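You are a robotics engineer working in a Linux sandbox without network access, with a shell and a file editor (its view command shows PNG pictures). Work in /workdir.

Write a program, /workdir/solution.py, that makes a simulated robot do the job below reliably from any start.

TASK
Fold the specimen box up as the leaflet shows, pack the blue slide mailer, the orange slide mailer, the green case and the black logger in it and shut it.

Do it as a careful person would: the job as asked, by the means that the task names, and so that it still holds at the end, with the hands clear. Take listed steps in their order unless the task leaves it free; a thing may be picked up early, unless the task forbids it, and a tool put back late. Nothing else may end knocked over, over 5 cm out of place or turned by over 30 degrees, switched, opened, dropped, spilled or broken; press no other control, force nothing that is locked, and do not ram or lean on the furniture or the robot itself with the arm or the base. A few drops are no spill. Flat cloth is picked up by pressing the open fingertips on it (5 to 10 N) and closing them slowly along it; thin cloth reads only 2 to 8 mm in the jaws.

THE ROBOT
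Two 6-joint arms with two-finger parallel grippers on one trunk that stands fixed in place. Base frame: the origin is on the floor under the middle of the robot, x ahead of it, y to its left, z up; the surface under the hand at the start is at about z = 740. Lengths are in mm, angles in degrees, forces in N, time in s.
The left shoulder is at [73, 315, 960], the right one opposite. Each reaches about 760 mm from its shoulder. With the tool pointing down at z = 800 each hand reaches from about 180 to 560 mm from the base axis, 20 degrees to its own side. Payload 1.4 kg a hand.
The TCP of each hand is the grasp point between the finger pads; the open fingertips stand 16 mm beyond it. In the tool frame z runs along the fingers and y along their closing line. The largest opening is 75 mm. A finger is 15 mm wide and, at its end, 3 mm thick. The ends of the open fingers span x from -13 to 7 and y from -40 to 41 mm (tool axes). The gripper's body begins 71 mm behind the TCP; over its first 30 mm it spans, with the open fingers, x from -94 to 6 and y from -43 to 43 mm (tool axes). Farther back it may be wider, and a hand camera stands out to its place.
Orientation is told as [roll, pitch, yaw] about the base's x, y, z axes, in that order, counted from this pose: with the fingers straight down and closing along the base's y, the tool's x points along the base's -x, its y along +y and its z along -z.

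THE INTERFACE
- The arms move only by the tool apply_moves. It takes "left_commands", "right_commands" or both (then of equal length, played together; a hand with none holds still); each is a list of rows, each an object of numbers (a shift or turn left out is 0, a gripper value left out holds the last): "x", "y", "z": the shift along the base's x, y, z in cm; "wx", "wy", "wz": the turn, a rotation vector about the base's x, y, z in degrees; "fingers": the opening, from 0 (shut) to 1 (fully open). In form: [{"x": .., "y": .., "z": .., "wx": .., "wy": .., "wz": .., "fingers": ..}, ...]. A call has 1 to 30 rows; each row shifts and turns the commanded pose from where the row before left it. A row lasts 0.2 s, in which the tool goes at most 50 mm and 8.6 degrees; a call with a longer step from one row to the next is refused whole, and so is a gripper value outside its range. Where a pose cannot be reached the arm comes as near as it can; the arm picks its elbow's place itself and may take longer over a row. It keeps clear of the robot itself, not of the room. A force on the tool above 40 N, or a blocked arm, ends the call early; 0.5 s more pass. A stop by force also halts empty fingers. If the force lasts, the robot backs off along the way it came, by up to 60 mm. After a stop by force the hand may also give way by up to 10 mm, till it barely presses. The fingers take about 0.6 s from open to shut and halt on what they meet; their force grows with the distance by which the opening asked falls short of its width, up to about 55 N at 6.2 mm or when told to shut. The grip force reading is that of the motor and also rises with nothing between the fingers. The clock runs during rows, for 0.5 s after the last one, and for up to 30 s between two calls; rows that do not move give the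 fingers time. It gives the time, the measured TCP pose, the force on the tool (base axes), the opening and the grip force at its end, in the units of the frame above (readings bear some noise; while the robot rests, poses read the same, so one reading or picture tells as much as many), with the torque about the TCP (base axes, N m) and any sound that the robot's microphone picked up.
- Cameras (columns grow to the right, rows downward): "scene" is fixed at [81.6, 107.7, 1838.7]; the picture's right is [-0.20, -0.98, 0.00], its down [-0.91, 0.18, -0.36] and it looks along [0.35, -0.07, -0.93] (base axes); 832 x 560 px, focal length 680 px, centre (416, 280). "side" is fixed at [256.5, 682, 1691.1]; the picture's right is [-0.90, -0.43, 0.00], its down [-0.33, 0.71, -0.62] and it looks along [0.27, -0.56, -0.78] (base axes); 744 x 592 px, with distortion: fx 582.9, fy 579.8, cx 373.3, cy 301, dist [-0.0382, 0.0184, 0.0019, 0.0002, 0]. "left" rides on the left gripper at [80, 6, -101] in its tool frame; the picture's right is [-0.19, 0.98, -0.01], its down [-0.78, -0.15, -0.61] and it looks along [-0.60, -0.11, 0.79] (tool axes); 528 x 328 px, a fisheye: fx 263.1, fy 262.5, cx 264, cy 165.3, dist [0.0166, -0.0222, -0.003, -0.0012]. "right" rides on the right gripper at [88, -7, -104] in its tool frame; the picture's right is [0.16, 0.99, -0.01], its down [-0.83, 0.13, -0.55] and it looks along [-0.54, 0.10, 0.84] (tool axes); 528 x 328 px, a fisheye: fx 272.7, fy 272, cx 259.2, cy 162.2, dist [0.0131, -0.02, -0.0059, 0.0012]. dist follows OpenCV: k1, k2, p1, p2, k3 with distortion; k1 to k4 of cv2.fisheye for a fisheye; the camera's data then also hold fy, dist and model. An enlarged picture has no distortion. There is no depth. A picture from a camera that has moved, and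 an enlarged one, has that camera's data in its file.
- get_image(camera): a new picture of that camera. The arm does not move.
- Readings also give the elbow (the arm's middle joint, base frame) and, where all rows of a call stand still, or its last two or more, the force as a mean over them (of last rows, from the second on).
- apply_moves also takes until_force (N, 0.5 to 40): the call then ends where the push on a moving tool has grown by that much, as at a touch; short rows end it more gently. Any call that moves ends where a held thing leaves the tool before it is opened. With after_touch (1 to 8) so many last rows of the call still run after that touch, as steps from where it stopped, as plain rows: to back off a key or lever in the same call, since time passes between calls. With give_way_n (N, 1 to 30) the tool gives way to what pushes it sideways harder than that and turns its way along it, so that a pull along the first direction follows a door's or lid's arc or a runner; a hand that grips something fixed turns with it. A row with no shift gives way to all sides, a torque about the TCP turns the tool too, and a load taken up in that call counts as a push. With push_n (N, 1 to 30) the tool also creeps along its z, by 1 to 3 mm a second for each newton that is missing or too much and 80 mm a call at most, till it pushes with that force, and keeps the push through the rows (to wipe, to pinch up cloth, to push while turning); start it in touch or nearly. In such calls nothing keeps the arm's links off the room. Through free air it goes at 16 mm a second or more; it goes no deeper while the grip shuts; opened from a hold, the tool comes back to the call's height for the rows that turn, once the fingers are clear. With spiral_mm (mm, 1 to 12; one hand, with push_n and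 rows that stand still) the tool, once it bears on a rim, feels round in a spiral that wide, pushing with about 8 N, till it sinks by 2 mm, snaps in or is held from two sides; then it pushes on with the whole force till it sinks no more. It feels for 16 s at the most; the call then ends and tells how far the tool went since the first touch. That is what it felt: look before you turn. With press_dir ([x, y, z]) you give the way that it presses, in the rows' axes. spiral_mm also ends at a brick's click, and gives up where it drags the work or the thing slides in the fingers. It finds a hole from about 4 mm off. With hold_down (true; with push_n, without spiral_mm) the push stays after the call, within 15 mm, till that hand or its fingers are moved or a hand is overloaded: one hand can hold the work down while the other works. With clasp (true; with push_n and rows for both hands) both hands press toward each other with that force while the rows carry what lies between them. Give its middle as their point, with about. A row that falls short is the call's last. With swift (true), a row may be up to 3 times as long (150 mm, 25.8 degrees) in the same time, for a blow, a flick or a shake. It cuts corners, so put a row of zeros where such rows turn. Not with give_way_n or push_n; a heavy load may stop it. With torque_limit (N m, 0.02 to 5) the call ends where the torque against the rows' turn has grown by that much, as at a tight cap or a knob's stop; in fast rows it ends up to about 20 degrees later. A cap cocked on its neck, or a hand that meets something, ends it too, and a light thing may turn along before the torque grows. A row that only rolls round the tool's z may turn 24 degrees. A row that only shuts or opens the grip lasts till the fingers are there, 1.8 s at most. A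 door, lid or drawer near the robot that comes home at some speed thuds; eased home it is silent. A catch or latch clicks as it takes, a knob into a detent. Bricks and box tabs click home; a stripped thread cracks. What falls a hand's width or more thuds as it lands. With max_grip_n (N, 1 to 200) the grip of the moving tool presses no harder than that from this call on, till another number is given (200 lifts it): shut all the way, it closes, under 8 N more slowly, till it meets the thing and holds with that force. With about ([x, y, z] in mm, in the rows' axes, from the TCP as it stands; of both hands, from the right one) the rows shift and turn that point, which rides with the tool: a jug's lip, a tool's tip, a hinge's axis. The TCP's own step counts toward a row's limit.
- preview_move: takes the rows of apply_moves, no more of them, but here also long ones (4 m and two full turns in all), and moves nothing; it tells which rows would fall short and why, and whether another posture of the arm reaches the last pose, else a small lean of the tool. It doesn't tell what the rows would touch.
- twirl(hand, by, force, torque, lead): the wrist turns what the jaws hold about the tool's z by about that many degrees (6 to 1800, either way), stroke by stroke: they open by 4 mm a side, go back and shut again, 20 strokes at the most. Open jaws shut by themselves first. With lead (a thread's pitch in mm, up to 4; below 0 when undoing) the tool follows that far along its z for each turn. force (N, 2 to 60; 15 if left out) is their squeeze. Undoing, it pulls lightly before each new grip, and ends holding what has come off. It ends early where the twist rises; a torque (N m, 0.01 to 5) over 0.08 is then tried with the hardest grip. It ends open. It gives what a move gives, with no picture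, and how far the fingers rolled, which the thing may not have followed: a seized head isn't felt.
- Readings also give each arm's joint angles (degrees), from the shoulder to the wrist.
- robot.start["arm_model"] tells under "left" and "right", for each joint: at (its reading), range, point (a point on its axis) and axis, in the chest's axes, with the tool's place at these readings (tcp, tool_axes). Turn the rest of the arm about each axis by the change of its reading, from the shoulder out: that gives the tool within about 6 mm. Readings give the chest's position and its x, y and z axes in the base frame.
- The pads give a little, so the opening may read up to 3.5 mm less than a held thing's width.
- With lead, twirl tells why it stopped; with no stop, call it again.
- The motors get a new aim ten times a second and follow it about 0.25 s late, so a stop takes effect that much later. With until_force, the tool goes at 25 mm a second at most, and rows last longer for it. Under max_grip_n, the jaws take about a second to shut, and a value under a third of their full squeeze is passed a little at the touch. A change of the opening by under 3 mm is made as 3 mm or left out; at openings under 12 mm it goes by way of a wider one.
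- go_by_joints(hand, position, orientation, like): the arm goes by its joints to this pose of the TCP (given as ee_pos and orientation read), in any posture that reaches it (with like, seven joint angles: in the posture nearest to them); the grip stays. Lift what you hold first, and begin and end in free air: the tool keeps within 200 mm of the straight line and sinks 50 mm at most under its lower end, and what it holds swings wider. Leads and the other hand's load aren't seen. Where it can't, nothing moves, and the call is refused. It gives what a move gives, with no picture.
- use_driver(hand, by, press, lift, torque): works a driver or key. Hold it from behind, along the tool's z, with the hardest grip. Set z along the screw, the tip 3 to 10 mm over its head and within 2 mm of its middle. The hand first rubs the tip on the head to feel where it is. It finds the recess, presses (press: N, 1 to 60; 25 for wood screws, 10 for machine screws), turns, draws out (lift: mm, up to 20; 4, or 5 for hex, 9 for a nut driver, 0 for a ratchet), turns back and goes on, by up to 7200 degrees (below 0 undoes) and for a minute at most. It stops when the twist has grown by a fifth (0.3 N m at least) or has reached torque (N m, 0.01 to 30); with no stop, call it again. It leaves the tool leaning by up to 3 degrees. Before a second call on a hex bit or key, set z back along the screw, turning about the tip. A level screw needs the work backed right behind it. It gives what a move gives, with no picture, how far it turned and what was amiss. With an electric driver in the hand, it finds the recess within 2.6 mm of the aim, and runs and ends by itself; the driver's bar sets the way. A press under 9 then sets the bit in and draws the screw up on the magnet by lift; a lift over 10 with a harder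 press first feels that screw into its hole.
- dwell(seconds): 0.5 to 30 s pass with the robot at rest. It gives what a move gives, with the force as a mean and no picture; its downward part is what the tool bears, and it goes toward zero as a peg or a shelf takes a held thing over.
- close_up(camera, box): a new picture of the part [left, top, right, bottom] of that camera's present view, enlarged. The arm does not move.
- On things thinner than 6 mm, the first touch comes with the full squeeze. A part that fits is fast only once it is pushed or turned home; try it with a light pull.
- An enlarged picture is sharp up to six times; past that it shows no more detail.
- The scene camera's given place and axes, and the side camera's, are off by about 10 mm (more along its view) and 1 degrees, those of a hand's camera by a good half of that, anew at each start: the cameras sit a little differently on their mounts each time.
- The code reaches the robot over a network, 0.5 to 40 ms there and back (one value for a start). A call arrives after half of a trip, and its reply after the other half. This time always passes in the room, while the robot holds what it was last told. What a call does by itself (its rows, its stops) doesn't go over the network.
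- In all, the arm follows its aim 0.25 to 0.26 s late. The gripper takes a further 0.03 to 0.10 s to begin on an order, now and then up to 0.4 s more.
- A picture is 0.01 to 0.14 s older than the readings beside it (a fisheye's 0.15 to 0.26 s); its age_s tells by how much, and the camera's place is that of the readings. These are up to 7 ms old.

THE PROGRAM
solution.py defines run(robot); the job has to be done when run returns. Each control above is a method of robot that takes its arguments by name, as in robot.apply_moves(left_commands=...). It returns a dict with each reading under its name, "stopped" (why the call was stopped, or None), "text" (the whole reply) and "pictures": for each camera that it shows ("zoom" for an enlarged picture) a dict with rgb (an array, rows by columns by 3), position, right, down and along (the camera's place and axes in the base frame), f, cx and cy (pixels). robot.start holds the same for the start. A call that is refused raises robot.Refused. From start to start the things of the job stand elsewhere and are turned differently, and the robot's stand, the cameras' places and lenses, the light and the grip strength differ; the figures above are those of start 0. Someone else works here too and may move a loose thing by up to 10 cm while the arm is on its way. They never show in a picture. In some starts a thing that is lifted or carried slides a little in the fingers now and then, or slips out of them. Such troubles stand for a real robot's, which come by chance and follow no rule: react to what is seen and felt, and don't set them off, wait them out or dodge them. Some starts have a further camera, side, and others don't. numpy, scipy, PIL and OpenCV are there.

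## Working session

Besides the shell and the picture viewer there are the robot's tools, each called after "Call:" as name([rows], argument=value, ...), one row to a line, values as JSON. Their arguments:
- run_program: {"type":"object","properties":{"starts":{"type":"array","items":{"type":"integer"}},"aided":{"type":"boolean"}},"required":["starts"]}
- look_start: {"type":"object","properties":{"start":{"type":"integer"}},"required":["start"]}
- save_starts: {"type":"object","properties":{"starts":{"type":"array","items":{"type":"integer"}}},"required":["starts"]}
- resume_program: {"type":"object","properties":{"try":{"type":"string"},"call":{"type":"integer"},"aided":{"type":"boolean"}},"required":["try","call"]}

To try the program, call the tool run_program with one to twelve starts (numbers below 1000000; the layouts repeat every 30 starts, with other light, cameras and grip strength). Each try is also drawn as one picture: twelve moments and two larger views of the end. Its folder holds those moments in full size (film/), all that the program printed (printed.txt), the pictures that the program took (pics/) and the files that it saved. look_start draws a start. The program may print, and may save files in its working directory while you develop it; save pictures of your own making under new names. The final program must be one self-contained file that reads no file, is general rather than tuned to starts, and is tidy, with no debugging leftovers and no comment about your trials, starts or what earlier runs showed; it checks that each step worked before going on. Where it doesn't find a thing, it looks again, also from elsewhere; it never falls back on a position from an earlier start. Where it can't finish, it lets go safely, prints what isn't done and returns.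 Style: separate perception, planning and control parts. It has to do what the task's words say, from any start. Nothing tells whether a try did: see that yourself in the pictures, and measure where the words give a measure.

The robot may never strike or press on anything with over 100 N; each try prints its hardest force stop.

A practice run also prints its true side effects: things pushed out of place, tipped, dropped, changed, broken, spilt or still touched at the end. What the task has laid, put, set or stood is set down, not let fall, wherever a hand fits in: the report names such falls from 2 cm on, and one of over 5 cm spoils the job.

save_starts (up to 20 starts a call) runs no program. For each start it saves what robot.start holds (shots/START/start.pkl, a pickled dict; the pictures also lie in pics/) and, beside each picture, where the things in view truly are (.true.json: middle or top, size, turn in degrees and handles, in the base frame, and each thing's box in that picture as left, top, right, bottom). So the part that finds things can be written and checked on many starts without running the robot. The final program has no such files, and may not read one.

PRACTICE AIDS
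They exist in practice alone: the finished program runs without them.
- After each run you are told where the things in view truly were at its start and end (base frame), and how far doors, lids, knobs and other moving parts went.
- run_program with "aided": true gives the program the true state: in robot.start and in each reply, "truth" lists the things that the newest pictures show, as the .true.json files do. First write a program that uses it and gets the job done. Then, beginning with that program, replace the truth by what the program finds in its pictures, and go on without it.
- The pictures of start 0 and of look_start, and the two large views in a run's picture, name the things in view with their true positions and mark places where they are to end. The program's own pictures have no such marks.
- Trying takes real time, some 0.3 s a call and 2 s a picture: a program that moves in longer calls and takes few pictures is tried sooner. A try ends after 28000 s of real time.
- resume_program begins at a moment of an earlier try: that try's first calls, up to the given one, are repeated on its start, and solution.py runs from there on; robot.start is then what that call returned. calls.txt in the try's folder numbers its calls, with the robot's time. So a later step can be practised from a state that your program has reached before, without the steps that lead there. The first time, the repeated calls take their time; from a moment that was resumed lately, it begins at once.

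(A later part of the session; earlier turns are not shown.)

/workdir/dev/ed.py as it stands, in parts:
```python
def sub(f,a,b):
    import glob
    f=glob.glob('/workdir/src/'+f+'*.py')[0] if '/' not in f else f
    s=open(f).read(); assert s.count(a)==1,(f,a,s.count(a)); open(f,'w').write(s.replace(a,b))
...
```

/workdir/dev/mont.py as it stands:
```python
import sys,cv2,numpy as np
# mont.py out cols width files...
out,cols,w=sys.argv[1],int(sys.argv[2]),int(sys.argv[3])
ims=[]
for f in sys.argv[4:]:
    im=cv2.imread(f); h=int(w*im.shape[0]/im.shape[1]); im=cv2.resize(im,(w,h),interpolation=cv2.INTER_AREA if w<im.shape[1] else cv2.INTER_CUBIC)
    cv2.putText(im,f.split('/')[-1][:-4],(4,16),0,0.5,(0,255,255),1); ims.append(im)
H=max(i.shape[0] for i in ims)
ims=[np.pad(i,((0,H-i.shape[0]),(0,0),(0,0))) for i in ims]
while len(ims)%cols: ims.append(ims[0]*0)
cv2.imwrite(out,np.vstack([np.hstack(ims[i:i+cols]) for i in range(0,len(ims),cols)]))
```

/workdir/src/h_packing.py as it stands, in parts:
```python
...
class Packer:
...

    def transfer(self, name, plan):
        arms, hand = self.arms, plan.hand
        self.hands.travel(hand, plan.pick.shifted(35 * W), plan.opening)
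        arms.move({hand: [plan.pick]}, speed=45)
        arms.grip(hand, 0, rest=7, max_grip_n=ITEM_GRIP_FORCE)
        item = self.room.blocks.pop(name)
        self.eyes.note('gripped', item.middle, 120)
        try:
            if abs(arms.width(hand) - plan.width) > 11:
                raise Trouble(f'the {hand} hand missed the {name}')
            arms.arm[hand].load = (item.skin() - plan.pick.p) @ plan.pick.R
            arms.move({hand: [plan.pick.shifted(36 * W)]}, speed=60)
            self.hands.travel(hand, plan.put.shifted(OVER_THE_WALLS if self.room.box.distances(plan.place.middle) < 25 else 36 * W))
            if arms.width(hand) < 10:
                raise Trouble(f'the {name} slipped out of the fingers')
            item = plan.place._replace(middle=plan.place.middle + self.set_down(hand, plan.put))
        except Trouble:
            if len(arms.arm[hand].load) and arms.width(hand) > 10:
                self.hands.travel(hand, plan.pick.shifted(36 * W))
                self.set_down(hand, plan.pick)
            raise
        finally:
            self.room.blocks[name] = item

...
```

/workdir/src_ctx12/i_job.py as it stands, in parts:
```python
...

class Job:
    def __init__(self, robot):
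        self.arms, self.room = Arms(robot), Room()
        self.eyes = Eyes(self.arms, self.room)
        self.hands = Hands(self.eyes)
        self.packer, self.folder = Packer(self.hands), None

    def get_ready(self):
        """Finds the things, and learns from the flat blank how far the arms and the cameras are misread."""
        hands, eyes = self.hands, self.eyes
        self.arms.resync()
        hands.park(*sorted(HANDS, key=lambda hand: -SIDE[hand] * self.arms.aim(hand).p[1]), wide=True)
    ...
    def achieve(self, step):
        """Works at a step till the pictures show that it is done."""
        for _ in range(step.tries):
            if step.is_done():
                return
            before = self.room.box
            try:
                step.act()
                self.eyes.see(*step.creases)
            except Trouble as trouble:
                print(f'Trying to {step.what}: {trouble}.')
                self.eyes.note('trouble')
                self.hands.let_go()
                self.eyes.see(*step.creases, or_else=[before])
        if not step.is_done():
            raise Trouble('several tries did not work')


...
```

```bash
cd /workdir; cp solution.py solution_067.py; rm -rf src_067; cp -r src src_067; f=""; for d in runs/067_*; do f="$f $(ls -v $d/pics/*.png | tail -2 | head -1)"; done; python3 dev/mont.py pics/m1.png 5 300 $f; ls -v runs/067_start1124/pics/*.png | tail -42 | sed 's/.*\///; s/.png//' | tr '\n' ' '; python3 dev/mont.py pics/m.png 6 260 $(ls -v runs/067_start1124/pics/*.png | tail -30)
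```

```text
557_zoom 558_zoom 559_scene 561_zoom 572_zoom 574_zoom 575_zoom 576_zoom 577_zoom 580_zoom 584_zoom 585_left 586_zoom 616_zoom 617_zoom 618_zoom 619_zoom 620_zoom 621_zoom 623_zoom 639_zoom 640_zoom 641_right 669_zoom 670_zoom 671_zoom 672_zoom 673_zoom 674_zoom 676_zoom 677_zoom 678_zoom 680_zoom 695_zoom 696_left 697_right 724_zoom 725_zoom 726_zoom 727_zoom 728_zoom 729_zoom 
```

View /workdir/pics/m1.png

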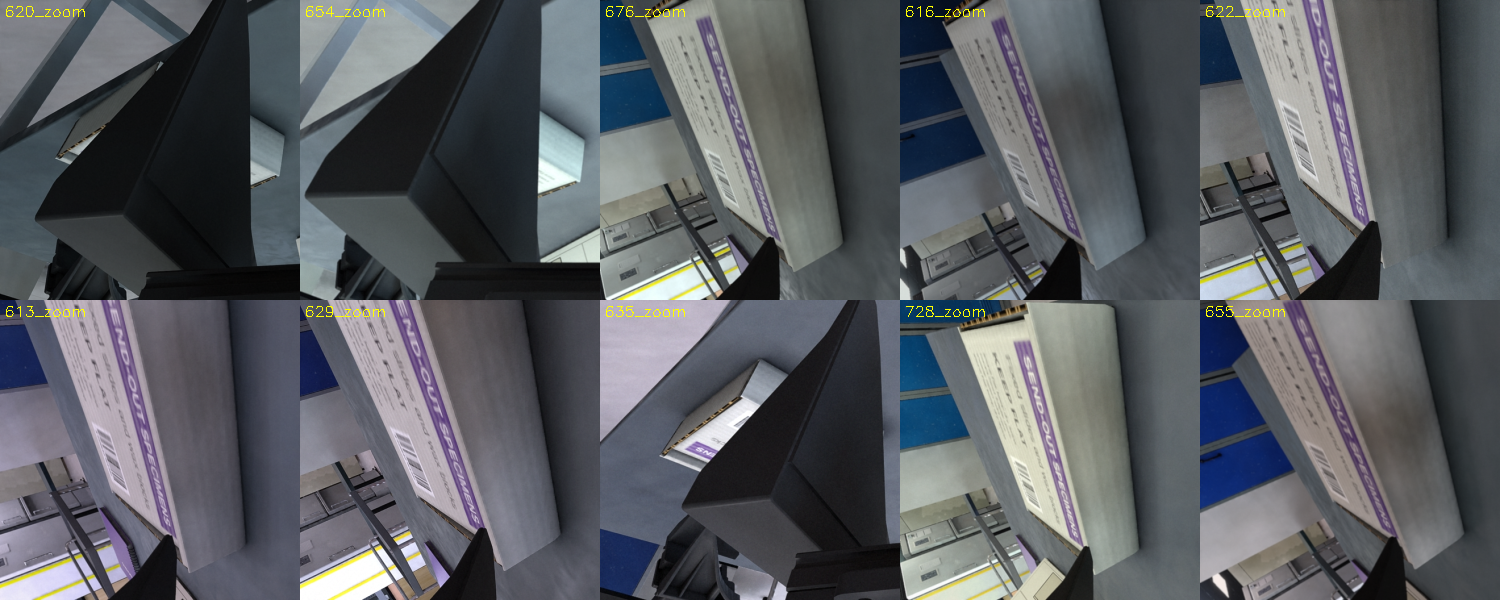

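View /workdir/pics/m.png

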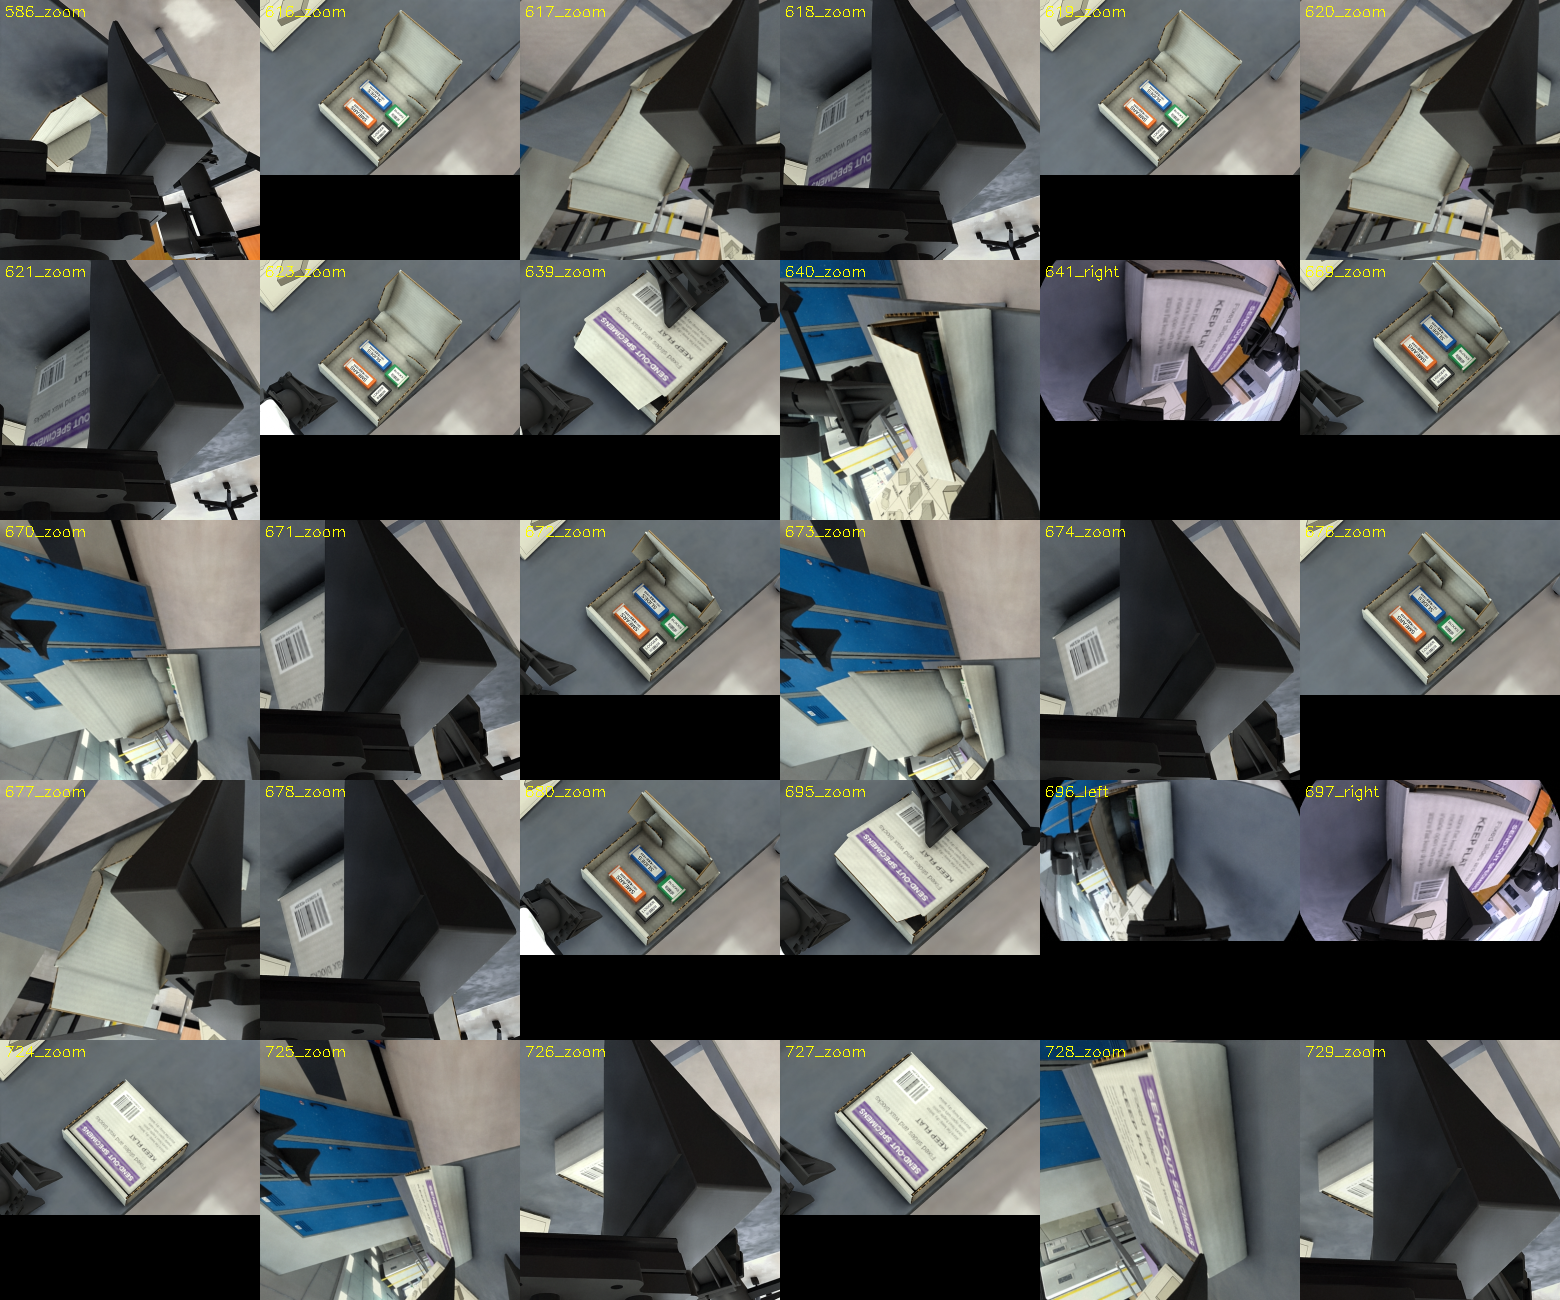

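```bash
cd /workdir; cat > dev/unused.py <<'E'
import ast,re,collections
src=open('/workdir/solution.py').read(); tree=ast.parse(src)
loads=collections.Counter(n.id for n in ast.walk(tree) if isinstance(n,ast.Name) and isinstance(n.ctx,ast.Load))
attrs=collections.Counter(n.attr for n in ast.walk(tree) if isinstance(n,ast.Attribute) and isinstance(n.ctx,ast.Load))
for n in tree.body:
    if isinstance(n,(ast.FunctionDef,ast.ClassDef)) and not loads[n.name]: print('unused',n.name)
    if isinstance(n,ast.Assign):
        for t in ast.walk(n):
            if isinstance(t,ast.Name) and isinstance(t.ctx,ast.Store) and not loads[t.id]: print('unused const',t.id)
    if isinstance(n,(ast.Import,ast.ImportFrom)):
        for a in n.names:
            if not loads[a.asname or a.name]: print('unused import',a.name)
    if isinstance(n,ast.ClassDef):
        for m in n.body:
            if isinstance(m,ast.FunctionDef) and not attrs[m.name] and not m.name.startswith('__'): print('unused method',n.name,m.name)
for n in ast.walk(tree):
    if isinstance(n,ast.Attribute) and isinstance(n.ctx,ast.Store) and not attrs[n.attr]: print('unused attr',n.attr,n.lineno)
    if isinstance(n,ast.FunctionDef):
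        L={x.id for x in ast.walk(n) if isinstance(x,ast.Name) and isinstance(x.ctx,ast.Load)}
        for x in ast.walk(n):
            if isinstance(x,ast.Name) and isinstance(x.ctx,ast.Store) and x.id not in L and x.id!='_': print('unused local',n.name,x.id)
        for a in n.args.args+n.args.kwonlyargs:
            if a.arg not in L and a.arg not in('self','cls'): print('unused arg',n.name,a.arg)
print([l for l in src.splitlines() if re.search(r'(#|""").*\b(trial|run |start \d|debug|TODO|earlier|practice|truth)',l,re.I)], len(re.findall(r'print\(',src)),'prints', re.findall(r'open\(|pickle|import \w+',src))
E
python3 dev/unused.py; sed -n 1,32p solution.py; grep -n -A1 "^# =====" solution.py | grep -v "=====\|^--"
```

```text
unused attr spread 538
unused attr sure 537
[] 3 prints ['import copy', 'import re', 'import Counter', 'import suppress', 'import partial', 'import cv2', 'import numpy', 'import map_coordinates', 'import least_squares']
"""Folds the specimen box, packs the four items into it and shuts it.

Parts: geometry (arm and box models), perception, planning, control and the job itself.
Lengths are in mm, angles in degrees, forces in N.
"""
import copy
import re
from collections import Counter, namedtuple
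from contextlib import suppress
from functools import partial

import cv2
import numpy as np
from scipy.ndimage import map_coordinates
from scipy.optimize import least_squares

# ======================================================================================
# Geometry: vectors, arm model
# ======================================================================================

HANDS = ('left', 'right')
SIDE = {'left': 1, 'right': -1}
U, V, W = np.eye(3)
TIP = np.array([0, 0, 17.0])                    # end of the shut fingers, tool frame
WRIST = np.array([-44.0, 0, -166.3])            # wrist centre, tool frame
UPPER_ARM, FOREARM, WRIST_LINK, ELBOW_CRANK = 264.0, 252.2, 74.0, 13.76
JOINT_LOW = np.array([-148, -88, 2, -88, 2, -118.0])
JOINT_HIGH = np.array([173, 118, 175, 88, 178, 118.0])
JOINT_STIFFNESS = np.array([80, 80, 80, 10, 10, 10.0])      # N m / rad
FULL_OPENING = 75.0


18-# Geometry: vectors, arm model
20-
243-# Geometry: box model
248-
363-# Perception: pictures, and the box's edges in them
365-
692-# Perception: the table and the loose things on it
694-
842-# Planning: clearances and paths through free air
844-
991-# Planning: grips on the card
993-
1081-# Planning: looking, dragging the blank, moving the items
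1083-
1297-# Control
1299-
1807-# The job: folding
1809-
2290-# The job: the items
2292-
2443-# The job: its steps in their order
2445-
```

```bash
cd /workdir; sed -n 1,330p src/g_folding.py | grep -v "\.note("
```

```text
# ======================================================================================
# The job: folding
# ======================================================================================

WALL_MOMENT = 480                               # N mm, of a side wall that is folded till its ears lie on the blank
LID_SAG = 12                                    # by how much the lid's weight lowers the back wall
KEPT = {'side': 86.5, 'ear': 80, 'back': 27, 'wing': 86, 'lid': 30, 'flap': 36}     # the least angles that creases must keep
SPRUNG = {'front': 52, 'ridge': 40, 'inner': 65}                # a rolled front wall whose tabs do not hold
LID_STATES = {state: dict(zip(('back', 'lid', 'flap'), angles)) for state, angles in {
    'shut': (88, 94, 86), 'nearly shut': (87, 88, 91), 'ajar': (86, 81, 96),
    'flap outside': (85, 72, 60), 'open': (82, 55, 55), 'fallen back': (50, 55, 55)}.items()}


class Folder:
    """Folds the box. `lid` and `front` name the hands on those sides of it."""

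    def __init__(self, hands):
        self.hands, self.arms, self.room, self.eyes = hands, hands.arms, hands.room, hands.eyes
        self.tries = Counter()                  # how often each crease has been worked
        self.tabs_are_home = self.lid_was_home = False
        self.home = working_pose(self.room)
        self.start = lifting_pose(self.room, self.home)
        self.lid, self.front = HANDS[::int(self.home.R[1, 1])]

    def angle(self, name):
        return self.room.box.angles[name]

    def is_folded(self, *names):
        """Whether these creases keep angle enough. Each further try at one lowers the demand a little."""
        return all(self.angle(name) >= KEPT[name.split()[-1]] - 1.5 * (self.tries[name] - 1) for name in names)

    def pressing(self, hand, point, lean=25):
        """Fingertips on the card at a flat point, the hand leaning to its own end of the box."""
        end = V if hand == self.lid else -V
        return self.room.box.aim(point + CARD * W, leaning(-W, end, lean), end)

    def is_placed(self):
        shift, turn = self.room.box.way_to(self.start)
        return abs(shift[0]) < 6 and abs(shift[1]) < 14 and abs(turn) < 3

    def drag(self):
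        """Both hands press on the blank and slide it toward the working pose."""
        hands, box = self.hands, self.room.box
        ways = (on_the_way(box, *stroke, 8) for stroke in drag_strokes(self.room, box, self.start))
        for states in ways:
            spots = drag_spots(self.room, self.arms.models(), states)
            if spots:
                break
        else:
            raise Trouble('the hands cannot reach the blank')
        points = {hand: [state.point(spot) for state in states] for hand, spot in spots.items()}
        for hand, path in points.items():
            hands.travel(hand, touching(hand, path[0] + 45 * W), 0)
        self.arms.move({hand: [touching(hand, path[0] + 6 * W), touching(hand, path[0], -8 * W)]
                        + [touching(hand, b, 3.5 * unit(b - a) - 8 * W) for a, b in zip(path, path[1:])]
                        for hand, path in points.items()}, speed=60, rest=2)
        self.arms.settle(*HANDS, most=3, tolerance=3)
        self.arms.relax(*HANDS)
        self.arms.move({hand: [self.arms.where(hand)] for hand in HANDS})
        hands.lift_off(*HANDS)
        self.room.box = states[-1]
        hands.park(*HANDS)

    def fetch(self):
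        """Brings a box with its side walls up back to the working pose, if it has left it."""
        shift, turn = self.room.box.way_to(self.home)
        if abs(shift[0]) > 16 or abs(shift[1]) > 30 or abs(turn) > 8:
            self.hold_near_wall(0)
            self.centre()
            self.hands.park(self.lid)
            self.eyes.see()

    def fold_sides(self):
        """Does what is still missing of the two side walls."""
        if self.angle('near side') < 25:
            if not self.is_placed():
                return self.drag()
            self.raise_blank()
            self.lower_blank()
            self.crease_near_wall()
        elif not self.is_folded('near side'):
            self.hold_near_wall(0)
            self.crease_near_wall()
        if not self.is_folded('far side'):
            self.hold_near_wall(0)
            self.crease_far_wall()
        return self.hands.park(*HANDS)

    def hold_near_wall(self, v):
        if self.lid not in self.hands.grips:
            opening = 45 if self.angle('near side') > 75 else FULL_OPENING
            self.hands.pinch(self.lid, wall_grip('near side', 1, 22, v), self.room.box.folded({'near side': 87}), opening)

    def raise_blank(self):
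        """Holds the far side wall down and tips the rest up by its near edge, till the near wall can be pinched."""
        hands, box, hand = self.hands, self.room.box.folded({'far side': 0}), self.lid
        hands.press(self.front, self.pressing(self.front, vec(124, -3, 0), 44), 20)

        def opening_at(angle):
            return np.interp(angle, (25, 55), (FULL_OPENING, 30))

        def pad_at(angle, overlap=0.0, push=0.0, lift=0.0, gap=0.0):
            edge = box.tipped('far side', angle).point(NEAR_EDGE)
            lean = np.interp(angle, (5, 55), (24, 37))
            R = tool_axes(box.way(leaning(leaning(-W, -U, 6), V, lean)), box.way(V))
            at = TIP + vec(6, -np.sign(R[:, 1] @ box.way(U)) * opening_at(angle) / 2, 0)
            return Aim.of(edge + overlap * R[:, 2] - gap * box.way(U), R, at, box.way(vec(push, 0, lift)))

        def along_the_card(angle):
            across = np.interp(angle, (0, 10), (0.2, 1.0))
            return pad_at(angle, 0, 7 * cos(angle) + across * sin(angle), across * cos(angle) - 7 * sin(angle))

        meeting = [pad_at(0, -5, gap=9), pad_at(0, 1, 0, -2.5, gap=9), pad_at(0, 1, 2, -2.5), pad_at(0, 1, 7, -2)]
        hands.travel(hand, pad_at(0, -50, gap=9), FULL_OPENING)
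        if self.room.inside_edge(box.point(NEAR_EDGE)) > 0:
            # On the table only the finger's very end meets the card: a first, low lift leaves the edge standing off it.
            self.arms.move({hand: meeting}, speed=40)
            for low in (0, 10, 20):
                self.arms.move({hand: [along_the_card(a) for a in steps(low, low + 10, 2)]}, speed=40)
            self.arms.wait(15)
            self.arms.move({hand: [along_the_card(a) for a in steps(30, 8, 3)] + [pad_at(8), pad_at(8, gap=9)]}, speed=60)
        self.arms.move({hand: meeting}, speed=40)
        for angles in (np.r_[steps(0, 20, 2), steps(20, 32, 3)], steps(32, 59, 3)):
            path = [pad_at(a, np.interp(a, (25, 55), (1, 25)), np.interp(a, (10, 20, 30), (6, 4.5, 3.5)),
                           np.interp(a, (0, 10, 25, 45), (0, 1.3, 0.8, -1.2))) for a in angles]
            self.arms.move({hand: path}, {hand: opening_at(angles)})
        shut = path[-1].shifted(-15 * box.way(U))
        self.arms.move({hand: [path[-1].blend(shut, k) for k in steps(0, 1, 0.25)]}, {hand: 30 * steps(1, 0, 0.25)}, rest=3)
        if self.arms.width(hand) < 0.8:
            raise Trouble('the blank slipped off the finger')
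        self.arms.wait(15)
        self.room.box, hands.grips[hand] = propped(box, self.arms.where(hand))

    def lower_blank(self):
        hands, box = self.hands, self.room.box
        tipped, bent = box.angles['far side'], box.angles['near side']
        rest = springs_back_to(tipped, 15)
        hands.carry([box.tipped('far side', a).folded({'near side': bent + tipped - a}) for a in steps(tipped, rest, 4)])
        hands.lift_off(self.front)
        hands.park(self.front)
        flat = box.tipped('far side', 0).folded({'far side': rest})
        hands.carry([flat.rolled(-a).folded({'near side': bent + tipped - a}) for a in steps(rest, 0, 4)])

    def overfold(self, hand, name):
        """Holds a side wall folded so far that it springs back to upright, and keeps the base from lifting meanwhile."""
        self.hands.fold({name: 149})
        box, aim = self.room.box, self.arms.aim(hand)
        crease = box.point(PANELS[name].hinge)
        lever = 183 if name == 'near side' else min(183, self.room.inside_edge(crease))
        support = crease - lever * box.way(PANELS[name].out)
        moment = WALL_MOMENT * (1.3 if self.tries[name] else 1)
        self.tries[name] += 1
        self.arms.move({hand: [aim.pushing(-moment / lever * W, (support - aim.p) @ aim.R)]})
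        self.arms.wait(30)
        self.hands.fold({name: 89})
        self.centre()

    def crease_near_wall(self):
        self.centre(22)
        self.overfold(self.lid, 'near side')

    def centre(self, turn=0.0, x=None):
        """Slides the held box to the working pose, or to another distance; `turn` brings the lid toward the robot."""
        self.hands.slide(self.home.moved(0 if x is None else (x - self.home.t[0]) * U, turn * SIDE[self.lid] * W))

    def crease_far_wall(self):
        """While the wall lies low, the fingers only get at its rim; that raises it enough for a firm pinch."""
        def pinch(depth):
            self.eyes.see(*branch('near side'), 'far side')
            hands.pinch(self.front, wall_grip('far side', -1, 24, depth=depth), self.room.box.folded({'far side': 88}), standoff=40)

        hands = self.hands
        self.centre(x=WORK_X - 12)
        if self.angle('far side') < 38:
            pinch(20)
            self.arms.wait(8)
            hands.release(self.front, FULL_OPENING, 30)
            self.room.box = self.room.box.folded({'far side': springs_back_to(86, 8)})
        pinch(30)
        hands.park(self.lid)
        self.centre(x=WORK_X)
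        self.overfold(self.front, 'far side')
        hands.release(self.front, standoff=42)

    def fold_ears(self, *names):
        hands = self.hands
        worker, holder, v = (self.front, self.lid, 200) if 'front' in names[0] else (self.lid, self.front, -165)
        self.fetch()
        hands.press(holder, self.pressing(holder, v * V, 25), 10)
        for name in [name for name in names if not self.is_folded(name)]:
            self.eyes.see()
            wall, before = PANELS[name].parent, self.room.box
            hands.pinch(worker, ear_grip(name, 8), before.folded({name: max(15, self.angle(name)), wall: 89}), opening=65, standoff=35)
            hands.crease(name, 158, 30 if self.tries[name] else 14)
            self.tries[name] += 1
            hands.fold({wall: 95})
            hands.release(worker, 20, 35)
            self.room.box = self.room.box.folded({wall: before.angles[wall]})
        hands.lift_off(holder)
        hands.park(worker, holder)

    def fold_front(self):
        hands = self.hands
        if self.eyes.locked:
            hands.pinch(self.front, FRONT_GRIP, opening=45, standoff=45)
        else:
            if self.angle('front') < 30:
                self.raise_front()
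            self.fetch()
            self.roll_front()
            self.start_tabs()
        if self.eyes.locked:
            self.lever_tabs(35, 200, 24, 10)
            self.tabs_are_home = True
            hands.release(self.front, 45, 60)
        hands.park(self.front)

    def raise_front(self):
        """Lifts the front end by the near wall, so that the inner wall can be pinched, and stands the front up."""
        hands = self.hands
        self.hold_near_wall(35)
        self.centre()
        flat = self.room.box
        hands.carry([flat.tipped('back', a) for a in steps(0, 20, 4)])
        hands.pinch(self.front, Grip('inner', vec(15, -165, 0), V, -U), self.room.box.folded({'front': 28}))
        hands.carry([flat.tipped('back', a).folded({'front': 48 - a}) for a in steps(20, 0, 4)])
        hands.fold({'front': 90})
        hands.crease('front', 90, 8)
        hands.release(self.front, 40, 45)
        hands.park(self.lid, self.front)
        self.eyes.see('front')

    def roll_front(self):
        """One finger rolls the inner wall over the ears while the other backs the front wall; then they squeeze."""
        hands, hand = self.hands, self.front
        hands.press(self.lid, self.pressing(self.lid, 55 * V, 42), 20)
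        box = self.room.box

        def straddle(front, rolled, gap=0.0, extra=0.0, box=box):
            ridge = min(0.82 * rolled, 97)
            state = box.folded({'front': front, 'ridge': ridge, 'inner': rolled - ridge})
            inward = state.way(W, 'inner')
            point = state.point(vec(0, np.interp(rolled, (0, 90), (-172, -180)), -CARD), 'inner') - gap * inward
            R = tool_axes(box.way(leaning(-W, -V, np.interp(rolled, (70, 140), (25, 2)))), box.way(-U))
            across = R[:, 1] @ box.way(V)
            backing = np.interp(rolled, (90, 115), (-89, -83))
            opening = 56 if rolled < 90 else (box.local(point)[1] - backing) / abs(across)
            at = TIP + np.sign(across) * (opening / 2 + np.interp(rolled, (60, 90), (3, 0))) * V
            push = np.interp(rolled, (0, 15, 90), (0 if gap else 1, 4, 6)) * inward
            if rolled > 75:
                push = box.way(vec(0, np.interp(rolled, (95, 115), (1.5, 3)), -np.interp(rolled, (95, 125), (6, 8)) - extra))
            return Aim.of(point, R, at, push), opening

        def play(moves):
            self.arms.move({hand: [aim for aim, _ in moves]}, {hand: [opening for _, opening in moves]}, speed=50)

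        rest = box.angles['front']
        if box.angles['ridge'] + box.angles['inner'] < 50:
            behind = straddle(rest, 0, 18)[0]
            outside = behind.shifted(-35 * box.way(V))
            hands.travel(hand, outside.shifted(40 * W), 56)
            self.arms.move({hand: [outside, behind]})
            play([straddle(a, 0) for a in steps(rest, 90, 6)] + [straddle(90, a) for a in steps(0, 112, 7)])
        else:
            moves = [straddle(90, 112, box=box.folded({'front': 0}).tipped('front', 90 - a)) for a in steps(rest - 12, 90, 6)]
            hands.travel(hand, moves[0][0].pushing(0 * W).backed(45), moves[0][1])
            self.arms.move({hand: [moves[0][0].pushing(0 * W)]}, speed=50)
            play(moves[1:])
        extra = 0.0
        for rolled in (124, 134, 144, 154):
            play([straddle(90, rolled, extra=extra)])
            extra += self.arms.insist(hand, -W, 10 - extra)
        self.room.box = box = box.folded({'front': 90, 'ridge': 90, 'inner': 90})
        grip = Grip('front', vec(0, -81.55 - 12, 3.4), V, -U)
        start, opening = self.arms.aim(hand), self.arms.arm[hand].opening
        self.arms.move({hand: [start.blend(grip.on(box), k) for k in steps(0, 1, 0.15)]},
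                       {hand: 10 + (opening - 10) * steps(1, 0, 0.15)})
        hands.grips[hand] = grip

    def start_tabs(self):
        """Squeezes the double wall flat and levers it with a deep, light grip till the tabs click into their slots."""
        hands, arms, hand = self.hands, self.arms, self.front
        aside = self.pressing(self.lid, 76 * V, 42)
        for attempt in range(4):
            arms.grip(hand, 0, rest=5, max_grip_n=200)
            arms.move({self.lid: [arms.aim(self.lid).backed(5), aside.backed(5), aside.pushing(-7 * W)]})
            if arms.width(hand) > 9.5:
                arms.wait(15)
            self.lever_tabs(15, 22 + 4 * attempt, 22, 8)
            if self.eyes.locked:
                break
        else:
            hands.release(hand, 45, 60)
        self.room.box = self.room.box.folded(self.eyes.locked or SPRUNG)
        hands.lift_off(self.lid)
        hands.park(self.lid)

    def lever_tabs(self, height, squeeze, lean, force):
        """Leans the hand that is astride the double wall, so that its inner pad drives the inner wall down.

        The grip is eased for the way back, lest it draw the wall up again.
        """
        def astride(k):
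            return Grip('front', vec(0, -81.55 - height, 3.4), leaning(V, W, k * lean), -U).on(self.room.box, -k * force * W)

        arms, hand = self.arms, self.front
        arms.grip(hand, 14, rest=3)
        arms.move({hand: [astride(0)]})
        arms.grip(hand, 0, rest=7, max_grip_n=squeeze)
        arms.move({hand: [astride(k) for k in steps(0, 1, 0.4)]}, turning=20, rest=3)
        for eased in (min(squeeze, 34), 18):
            arms.grip(hand, 0, rest=4, max_grip_n=eased)
        arms.move({hand: [astride(0)]})
        arms.grip(hand, 14, rest=3, max_grip_n=200)
```

```bash
cd /workdir; sed -n 126,187p src/b1_views.py; grep -n "\.sure\|\.spread" -r src dev/harness.py dev/dry.py; cat dev/build.py; cat dev/lib.py
```

```text
class Edges:
    """The edges of the box that a view shows. Their tangents have the darker side on the right."""

    def __init__(self, box, view):
        R, t = box.frames()
        eyes = np.einsum('kji,kj->ki', R, view.t - t)                   # the camera in each panel's flat coordinates
        ray = eyes[EDGE_PANEL] - EDGE_POINT
        ray /= np.linalg.norm(ray, axis=1, keepdims=True)
        face = np.where(ray[:, 2:] > 0, 1, -1)
        bend = np.where(EDGE_CREASE < 0, 0, np.array(list(box.angles.values()))[EDGE_CREASE])
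        corner = EDGE_POINT + face * CARD * (W - np.tan(np.radians(np.clip(bend, -90, 90) / 2))[:, None] * EDGE_OUT)
        shows = (EDGE_CREASE < 0) | (np.abs(bend) > 25)
        end_on = (EDGE_CREASE < 0) & ((ray * EDGE_OUT).sum(1) > 0.75)   # both rims of these cuts show
        run = np.linalg.det(box.R) * face * np.cross(W, EDGE_OUT)
        self.panel = np.r_[EDGE_PANEL[shows], EDGE_PANEL[end_on]]
        self.flat = np.r_[corner[shows], (EDGE_POINT - face * CARD * W)[end_on]]
        points = self.points(box)
        keep = view.sees(points)
        local = (points[None, keep] - t[:, None]) @ R
        share = local[..., 2] / (local[..., 2] - eyes[:, None, 2] + 1e-9)
        hit = local[..., :2] + share[..., None] * (eyes[:, None, :2] - local[..., :2])
        inside = ((hit > PANEL_LOW[:, None] + 0.5) & (hit < PANEL_HIGH[:, None] - 0.5)).all(-1)
        own = np.arange(len(R))[:, None] == self.panel[keep]
        keep[keep] = ~(inside & (share > 0) & (share < 1) & ~own).any(0)
        self.panel, self.flat = self.panel[keep], self.flat[keep]
        self.where = points[keep]
        self.tangents = np.einsum('nij,nj->ni', R[self.panel], np.r_[run[shows], -run[end_on]][keep])

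    def points(self, box):
        R, t = box.frames()
        return np.einsum('nij,nj->ni', R[self.panel], self.flat) + t[self.panel]

    def match(self, view, reach):
        """Looks across every edge, up to `reach` mm, for the likeliest step in brightness."""
        pixels, scale = view.project(self.where), view.scale(self.where)
        run = view.project(self.where + self.tangents) - pixels
        self.normals = run[:, ::-1] * (-1, 1) / (np.linalg.norm(run, axis=1, keepdims=True) + 1e-9)
        span = np.clip(reach * scale, 1.5, 30)[:, None]
        offsets = np.arange(-np.ceil(span.max(initial=1)) - 1, np.ceil(span.max(initial=1)) + 1.1, 0.5)
        line = pixels[:, None] + offsets[:, None] * self.normals[:, None]
        light = map_coordinates(view.light, [line[..., 1], line[..., 0]], order=1, mode='nearest')
        fall = (light[:, :-2] - light[:, 2:]) / FULL_CONTRAST
        step = np.abs(np.diff(np.exp(light), axis=1))
        step = step[:, 1:] + step[:, :-1]
        before, here, after, offsets = step[:, :-2], step[:, 1:-1], step[:, 2:], offsets[2:-2]
        sure = (np.sqrt(np.minimum(np.abs(fall), 2)) * np.where(fall > 0, 1, 0.5) * (np.abs(fall) > 0.2))[:, 1:-1]
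        sure *= (here > before) & (here >= after) & (view.free[view.cells(line[:, 2:-2])] > 0) & (np.abs(offsets) <= span)
        best = np.arange(len(sure)), np.argmax(sure * (1 - 0.5 * (offsets / span) ** 2), axis=1)
        between = 0.25 * (before - after)[best] / np.minimum((before - 2 * here + after)[best], -1e-6)
        self.found = pixels + (offsets[best[1]] + np.clip(between, -0.5, 0.5))[:, None] * self.normals
        self.sure, self.noise = np.minimum(sure[best], 1), np.hypot(0.35, 0.3 * scale)
        self.spread = np.maximum(span[:, 0] / 5 / self.noise, 1.2)
        return self

    def misses(self, box, view):
        """Distances to the matched steps, in units of their noise."""
        return ((view.project(self.points(box)) - self.found) * self.normals).sum(1) / self.noise


Fit = namedtuple('Fit', 'box views edges agree information')


src/b1_views.py:176:        self.sure, self.noise = np.minimum(sure[best], 1), np.hypot(0.35, 0.3 * scale)
src/b1_views.py:177:        self.spread = np.maximum(span[:, 0] / 5 / self.noise, 1.2)
"""src/*.py -> solution.py without the practice notes"""
import glob,re,ast
parts=[''.join(l for l in open(f) if '.note(' not in l).strip('\n') for f in sorted(glob.glob('/workdir/src/*.py'))]
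s='\n\n\n'.join(parts)+'\n'; ast.parse(s); open('/workdir/solution.py','w').write(s); print(len(s.splitlines()),'lines; longest',max(map(len,s.splitlines())))
"""loads all src parts into one namespace"""
import glob
for _f in sorted(glob.glob('/workdir/src/*.py')): exec(compile(open(_f).read(),_f,'exec'),globals())
np.set_printoptions(precision=1,suppress=True,linewidth=200)
```

```bash
cd /workdir; sed -n 188,327p src/b1_views.py; sed -n 62,86p src/f1_eyes.py
```

```text
def fit_edges(model, doubts, reaches):
    """Lays the box's edges on those of the pictures.

    `model` makes the box and the views from unknowns that are expected within `doubts` of zero.
    """
    x, doubts = np.zeros(len(doubts)), np.asarray(doubts, float)
    for reach in reaches:
        box, views = model(x)
        edges = [Edges(box, view).match(view, reach) for view in views]

        def misses(values):
            state, cameras = model(values)
            return np.concatenate([e.misses(state, view) for e, view in zip(edges, cameras)])

        sure, spread = (np.concatenate([getattr(e, name) for e in edges]) for name in ('sure', 'spread'))
        miss = misses(x)
        slopes = np.stack([(misses(x + 0.02 * step) - miss) / 0.02 for step in np.eye(len(x))], 1)
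        step = np.zeros(len(x))
        for width in (4, 2, 1, 1, 1, 1):
            weights = 0.1 * sure / (1 + ((miss + slopes @ step) / (width * spread)) ** 2) ** 1.5
            information = slopes.T @ (slopes * weights[:, None])
            step = -np.linalg.solve(information + np.diag(doubts ** -2), slopes.T @ (weights * miss) + x / doubts ** 2)
        x += step
    return Fit(*model(x), edges, sure * (np.abs(misses(x)) < 2.5), information)


def search_pose(box, views, shift, turn, step):
    """The pose on the table, within a shift and a turn of the given one, that the pictures support best."""
    shifts = grid((shift, step), (shift, step), (0, 1))
    seen = [Edges(box, view) for view in views]
    radius = max(np.linalg.norm(e.where - box.t, axis=1).max(initial=100) for e in seen)
    best, most = box, -np.inf
    for (angle,) in grid((turn, np.degrees(1.4 * step / radius))):
        R, support = rot(angle * W), 0
        for view, e in zip(views, seen):
            some = slice(None, None, 1 + len(e.where) * len(shifts) // 150000)
            points = (e.where[some] - box.t) @ R.T + box.t + shifts[:, None]
            support = support + some.step * view.support(points, e.tangents[some] @ R.T, 1.5 * step * view.scale(box.t))
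        if support.max() > most:
            best, most = box.moved(shifts[support.argmax()], angle * W), support.max()
    return best, most


def locate_camera(view, box, turn, shift):
    """The true pose of a camera that sees the box, if it is within about a turn and a shift of the given one."""
    edges = Edges(box, view)
    if turn > 1.5:
        turns = grid(*[(turn, 1.5)] * 3)
        undo = np.array([rot(t) for t in turns])
        support = view.support((edges.where - view.t)[::3] @ undo + view.t, edges.tangents[::3] @ undo, 0.04 * view.focal[0])
        view = view.nudged(turns[support.argmax()])
    return fit_edges(lambda x: (box, [view.nudged(x[:3], x[3:], box.t)]), [turn] * 3 + [shift] * 3, (16, 16, 10, 10, 6, 4, 2.5))


def branch(name):
    """A panel and all that hang on it."""
    return [name] + [other for child in PANELS if PANELS[child].parent == name for other in branch(child)]


def search_fold(box, views, seen, name, span):
    """The angle of one crease, within a span of the given one, that the pictures support best."""
    panel, turns = PANELS[name], grid((span, 1.5))[:, 0]
    hinge, axis = box.point(panel.hinge, name), cross(box.way(panel.out, name), box.way(W, name))
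    swings = np.array([rot(turn * axis).T for turn in turns])
    support = -3 * (turns / span) ** 2
    for view, e in zip(views, seen):
        some = np.isin(e.panel, [PANEL_NAMES.index(other) for other in branch(name)])
        points = (e.points(box)[some] - hinge) @ swings + hinge
        support += view.support(points, e.tangents[some] @ swings, 3 * view.scale(box.t))
    return box.folded({name: box.angles[name] + turns[support.argmax()]})


def search_any_fold(box, views, name):
    """Like `search_fold`, for a crease of which nothing is known."""
    def support(state):
        return sum(view.support(e.where, e.tangents, 4.5 * view.scale(box.t)) for view in views for e in [Edges(state, view)])

    best = max((box.folded({name: angle}) for angle in range(-8, 122, 4)), key=support)
    return best if support(best) > support(box) + 3 else box


def fit_box(box, views, doubts):
    """Fits the pose and the doubted angles. The first view is trusted; the others may be a little off."""
    def model(x):
        angles, nudges = x[6:6 + len(doubts)], x[6 + len(doubts):].reshape(-1, 6)
        state = box.moved(x[:3], x[3:6]).folded({name: box.angles[name] + a for name, a in zip(doubts, angles)})
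        return state, views[:1] + [view.nudged(n[:3], n[3:]) for view, n in zip(views[1:], nudges)]

    return fit_edges(model, [4, 4, 0.4, 0.3, 0.3, 2, *doubts.values()] + [0.4, 0.4, 0.4, 1.5, 1.5, 1.5] * len(views[1:]), (6, 4, 3, 2))


def agreement(fit, names=PANELS):
    """How many points on the edges of these panels are in sight, and what share of them was found."""
    some = np.isin(np.concatenate([e.panel for e in fit.edges]), [PANEL_NAMES.index(name) for name in names])
    return some.sum(), fit.agree[some].sum() / max(some.sum(), 1)


def merit(fit):
    return (fit.agree - 0.35).sum()


def fit_folds(box, views, doubts):
    seen = [Edges(box, view) for view in views]
    for name in 2 * [name for name in doubts if doubts[name] > 3]:
        box = search_fold(box, views, seen, name, 2 * doubts[name])
    fit = fit_box(box, views, doubts)
    lost = [name for name in doubts for count, share in [agreement(fit, [name])] if doubts[name] > 3 and count > 8 and share < 0.25]
    box = fit.box
    for name in lost:
        box = search_any_fold(box, fit.views, name)
    return fit if box is fit.box else fit_box(box, views, doubts)


def track(box, views, doubts):
    """The state of the box near an expected one; `doubts` tells how far each angle may be off."""
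    return max((fit_folds(start, views, doubts) for start in (box, search_pose(box, views[:1], 20, 5, 2.5)[0])), key=merit)


Sighting = namedtuple('Sighting', 'hand read told found')       # a hand's camera as told, and as found from the box


def calibrate(box, sightings):
    """The errors of both arms, and the shift and turn that bring the box to where it truly is."""
    doubts = np.r_[20, 20, 20, 1.5, Kinematics.DOUBTS, Kinematics.DOUBTS]

    def unpack(x):
        x = x * doubts
        return {hand: Kinematics(hand, errors) for hand, errors in zip(HANDS, np.split(x[4:], 2))}, x[:3], x[3] * W

    def misses(x):
        models, shift, turn = unpack(x)
        rows = []
        for hand, read, told, found in sightings:
            R, t = models[hand].camera(read, told)
            found, ahead = found.nudged(turn, shift, box.t), np.linalg.norm(box.t - found.t) * 0.6 * W
            rows += [(found.t + found.R @ ahead - t - R @ ahead) / 0.5, turn_of(found.R @ R.T) / 0.12]
        rows = np.concatenate(rows)
        return np.r_[3 * np.arcsinh(rows / 3), x]

    return unpack(least_squares(misses, np.zeros(len(doubts)), ftol=1e-3).x)
        view = self.look('scene', box.all_corners())
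        box = fit_edges(lambda x: (box.moved(x[:3], x[3] * W), [view]), [20, 20, 20, 5], (10, 6, 4, 3)).box
        fit = locate_camera(view, box, 1, 8)
        if agreement(fit)[1] < 0.55:
            return False
        self.scene = self.scene.placed(fit.views[0].R @ view.R.T @ self.scene.R, fit.views[0].t)
        self.room.box, self.room.table = Box(box.R * vec(np.sign(box.R[1, 1]), 1, 1), box.t), box.t[2] - CARD
        return True

    def sight_blank(self, hand, turn, shift):
        """Where the blank shows a hand's camera to be; None if it is not seen well."""
        told = self.take(hand)
        fit = locate_camera(self.unmasked(hand, told), self.room.box, turn, shift)
        count, share = agreement(fit)
        cameras = (Camera(view.R, view.t) for view in (told, *fit.views))
        return Sighting(hand, read_pose(self.arms.reply, hand), *cameras) if count > 60 and share > 0.72 else None

    def calibrate(self, sightings):
        """Corrects the arms, and moves the box, the scene camera and the sightings to where they truly are."""
        room, middle = self.room, self.room.box.t
        models, shift, turn = calibrate(room.box, sightings)
        for hand, model in models.items():
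            self.arms.arm[hand].remodel(model)
        self.scene, room.box, room.table = self.scene.nudged(turn, shift, middle), room.box.moved(shift, turn), room.table + shift[2]
        return [s._replace(found=s.found.nudged(turn, shift, middle)) for s in sightings]
```

```bash
cd /workdir; PYTHONPATH=dev python3 - <<'E'
from ed import *
import os
bar='# '+'='*86+'\n'
sub('b1_',"        sure, spread = (np.concatenate([getattr(e, name) for e in edges]) for name in ('sure', 'spread'))\n","        sure, spread = np.concatenate([e.sure for e in edges]), np.concatenate([e.spread for e in edges])\n")
s=open('src/f1_eyes.py').read(); os.remove('src/f1_eyes.py'); open('src/b3_eyes.py','w').write(bar+'# Perception: keeping track of the room\n'+bar+'\n'+s)
s=open('src/f2_hands.py').read(); open('src/f2_hands.py','w').write(bar+'# Control: the hands on the box\n'+bar+'\n'+s)
sub('e_','# Control\n','# Control: the arms\n')
sub('i_',"""    except Trouble as trouble:
        print(f'Stopped: {trouble}. Not done: '""","""    except Exception as trouble:                # whatever ends the job, the hands must still let go
        print(f'Stopped: {trouble}. Not done: '""")
sub('i_',"class Job:\n",'class Job:\n    """Lists the steps, and works at each till it is seen or felt to be done."""\n\n')
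sub('i_','''        """Works at a step till the pictures show that it is done."""\n''','''        """Repeats a step till it is done. After any trouble the hands let go, and the box is looked at anew."""\n''')
sub('h_',"""    def transfer(self, name, plan):
""",'''    def transfer(self, name, plan):
        """Picks an item up and sets it down. If it cannot be carried there, it is put back."""
''')
E
cd dev; timeout 560 ./dryall 4 99 >/dev/null 2>&1; ./sum | grep -v 's;== DONE;$' | cut -c1-250 | head; python3 warn.py -4 'crease.* flap$' | cut -c1-200 | head; cd ..; python3 dev/build.py; python3 dev/unused.py
```

```text
pinch:79<crease_wing:366<achieve:100 Cplate 1 3:-9
raise_blank:117<fold_sides:78<achieve:100 Cplate 1 3:-6
transfer:83<bring:65<pack:144 Cplate 1 23:-13
transfer:84<bring:65<pack:144 Cplate 1 23:-13
transfer:91<bring:65<pack:144 Cplate 1 23:-10
2571 lines; longest 148
[] 3 prints ['import copy', 'import re', 'import Counter', 'import suppress', 'import partial', 'import cv2', 'import numpy', 'import map_coordinates', 'import least_squares']
```

```bash
cd /workdir; grep -n "Cplate" dev/dry.py | cut -c1-400; grep -n "seed" dev/dry.py | cut -c1-300; sed -n '/^class Kinematics/,/def inverse/p' src/a_geometry.py; grep -l "out of reach" runs/0[56]*/out.txt runs/0[56]*/printed.txt 2>/dev/null | tr '\n' ' '
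```

```text
57:        for h in T.hands: low(h[0]+' Cplate',C[h].gap_to(PLATE,False)-14)
1:"""offline run of the whole job with faked perception: code errors, reach, clearances.  python3 dry.py START [seed] [until]"""
76:    rng=np.random.default_rng(T.seed)
77:    for h in HANDS: job.arms.arm[h].remodel(Kinematics(h,Kinematics.DOUBTS*rng.normal(size=18)*bool(T.seed)))
90:def dry(start,seed=0,until=99,check=True,reach=6):
91:    T.start,T.seed,T.trace,T.frames,T.check,T.reach=start,seed,[],[],check,reach if not seed else 1; os.makedirs(f'/tmp/dry{os.getpid()}',exist_ok=True); os.chdir(f'/tmp/dry{os.getpid()}'); out=sys.stdout
93:    print(f'# {start}/{seed} {T.job.arms.reply["clock"]:.0f}s'); print('\n'.join(l[:230] for l in L if l and not l.startswith(('[','== ')) or 'DONE' in l))
class Kinematics:
    """Where an arm truly is for the joint angles that it reads.

    Its errors: joint zeros, shift and tilt of its foot, shift and turn of its camera, and sag.
    """

    DOUBTS = np.repeat([0.6, 2.3, 9, 3, 0.7, 4.5, 0.5, 0.03], [3, 3, 1, 2, 2, 3, 3, 1])

    def __init__(self, hand, errors=np.zeros(18)):
        self.hand, self.zeros, self.sag = hand, errors[:6], 0.05 + errors[17]
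        self.tilt = rot([*errors[9:11], 0])
        self.shift = errors[6:9] + shoulder(hand) - self.tilt @ shoulder(hand)
        self.camera_shift, self.camera_turn = errors[11:14], rot(errors[14:17])

    def droop(self, q):
        chain = forward(self.hand, q)
        return self.sag * load_deflection(chain, Aim.of(chain.p, chain.R, vec(-30, 0, -100), -8 * W))

    def forward(self, q):
        p, R, points, axes = forward(self.hand, q + self.zeros + self.droop(q + self.zeros))
        return Chain(self.tilt @ p + self.shift, self.tilt @ R, points @ self.tilt.T + self.shift, axes @ self.tilt.T)

    def inverse(self, aim):
runs/050_start14/out.txt runs/051_start2/out.txt runs/057_start975/printed.txt runs/057_start977/printed.txt runs/057_start979/printed.txt runs/058_start975/printed.txt runs/060_start975/printed.txt 
```

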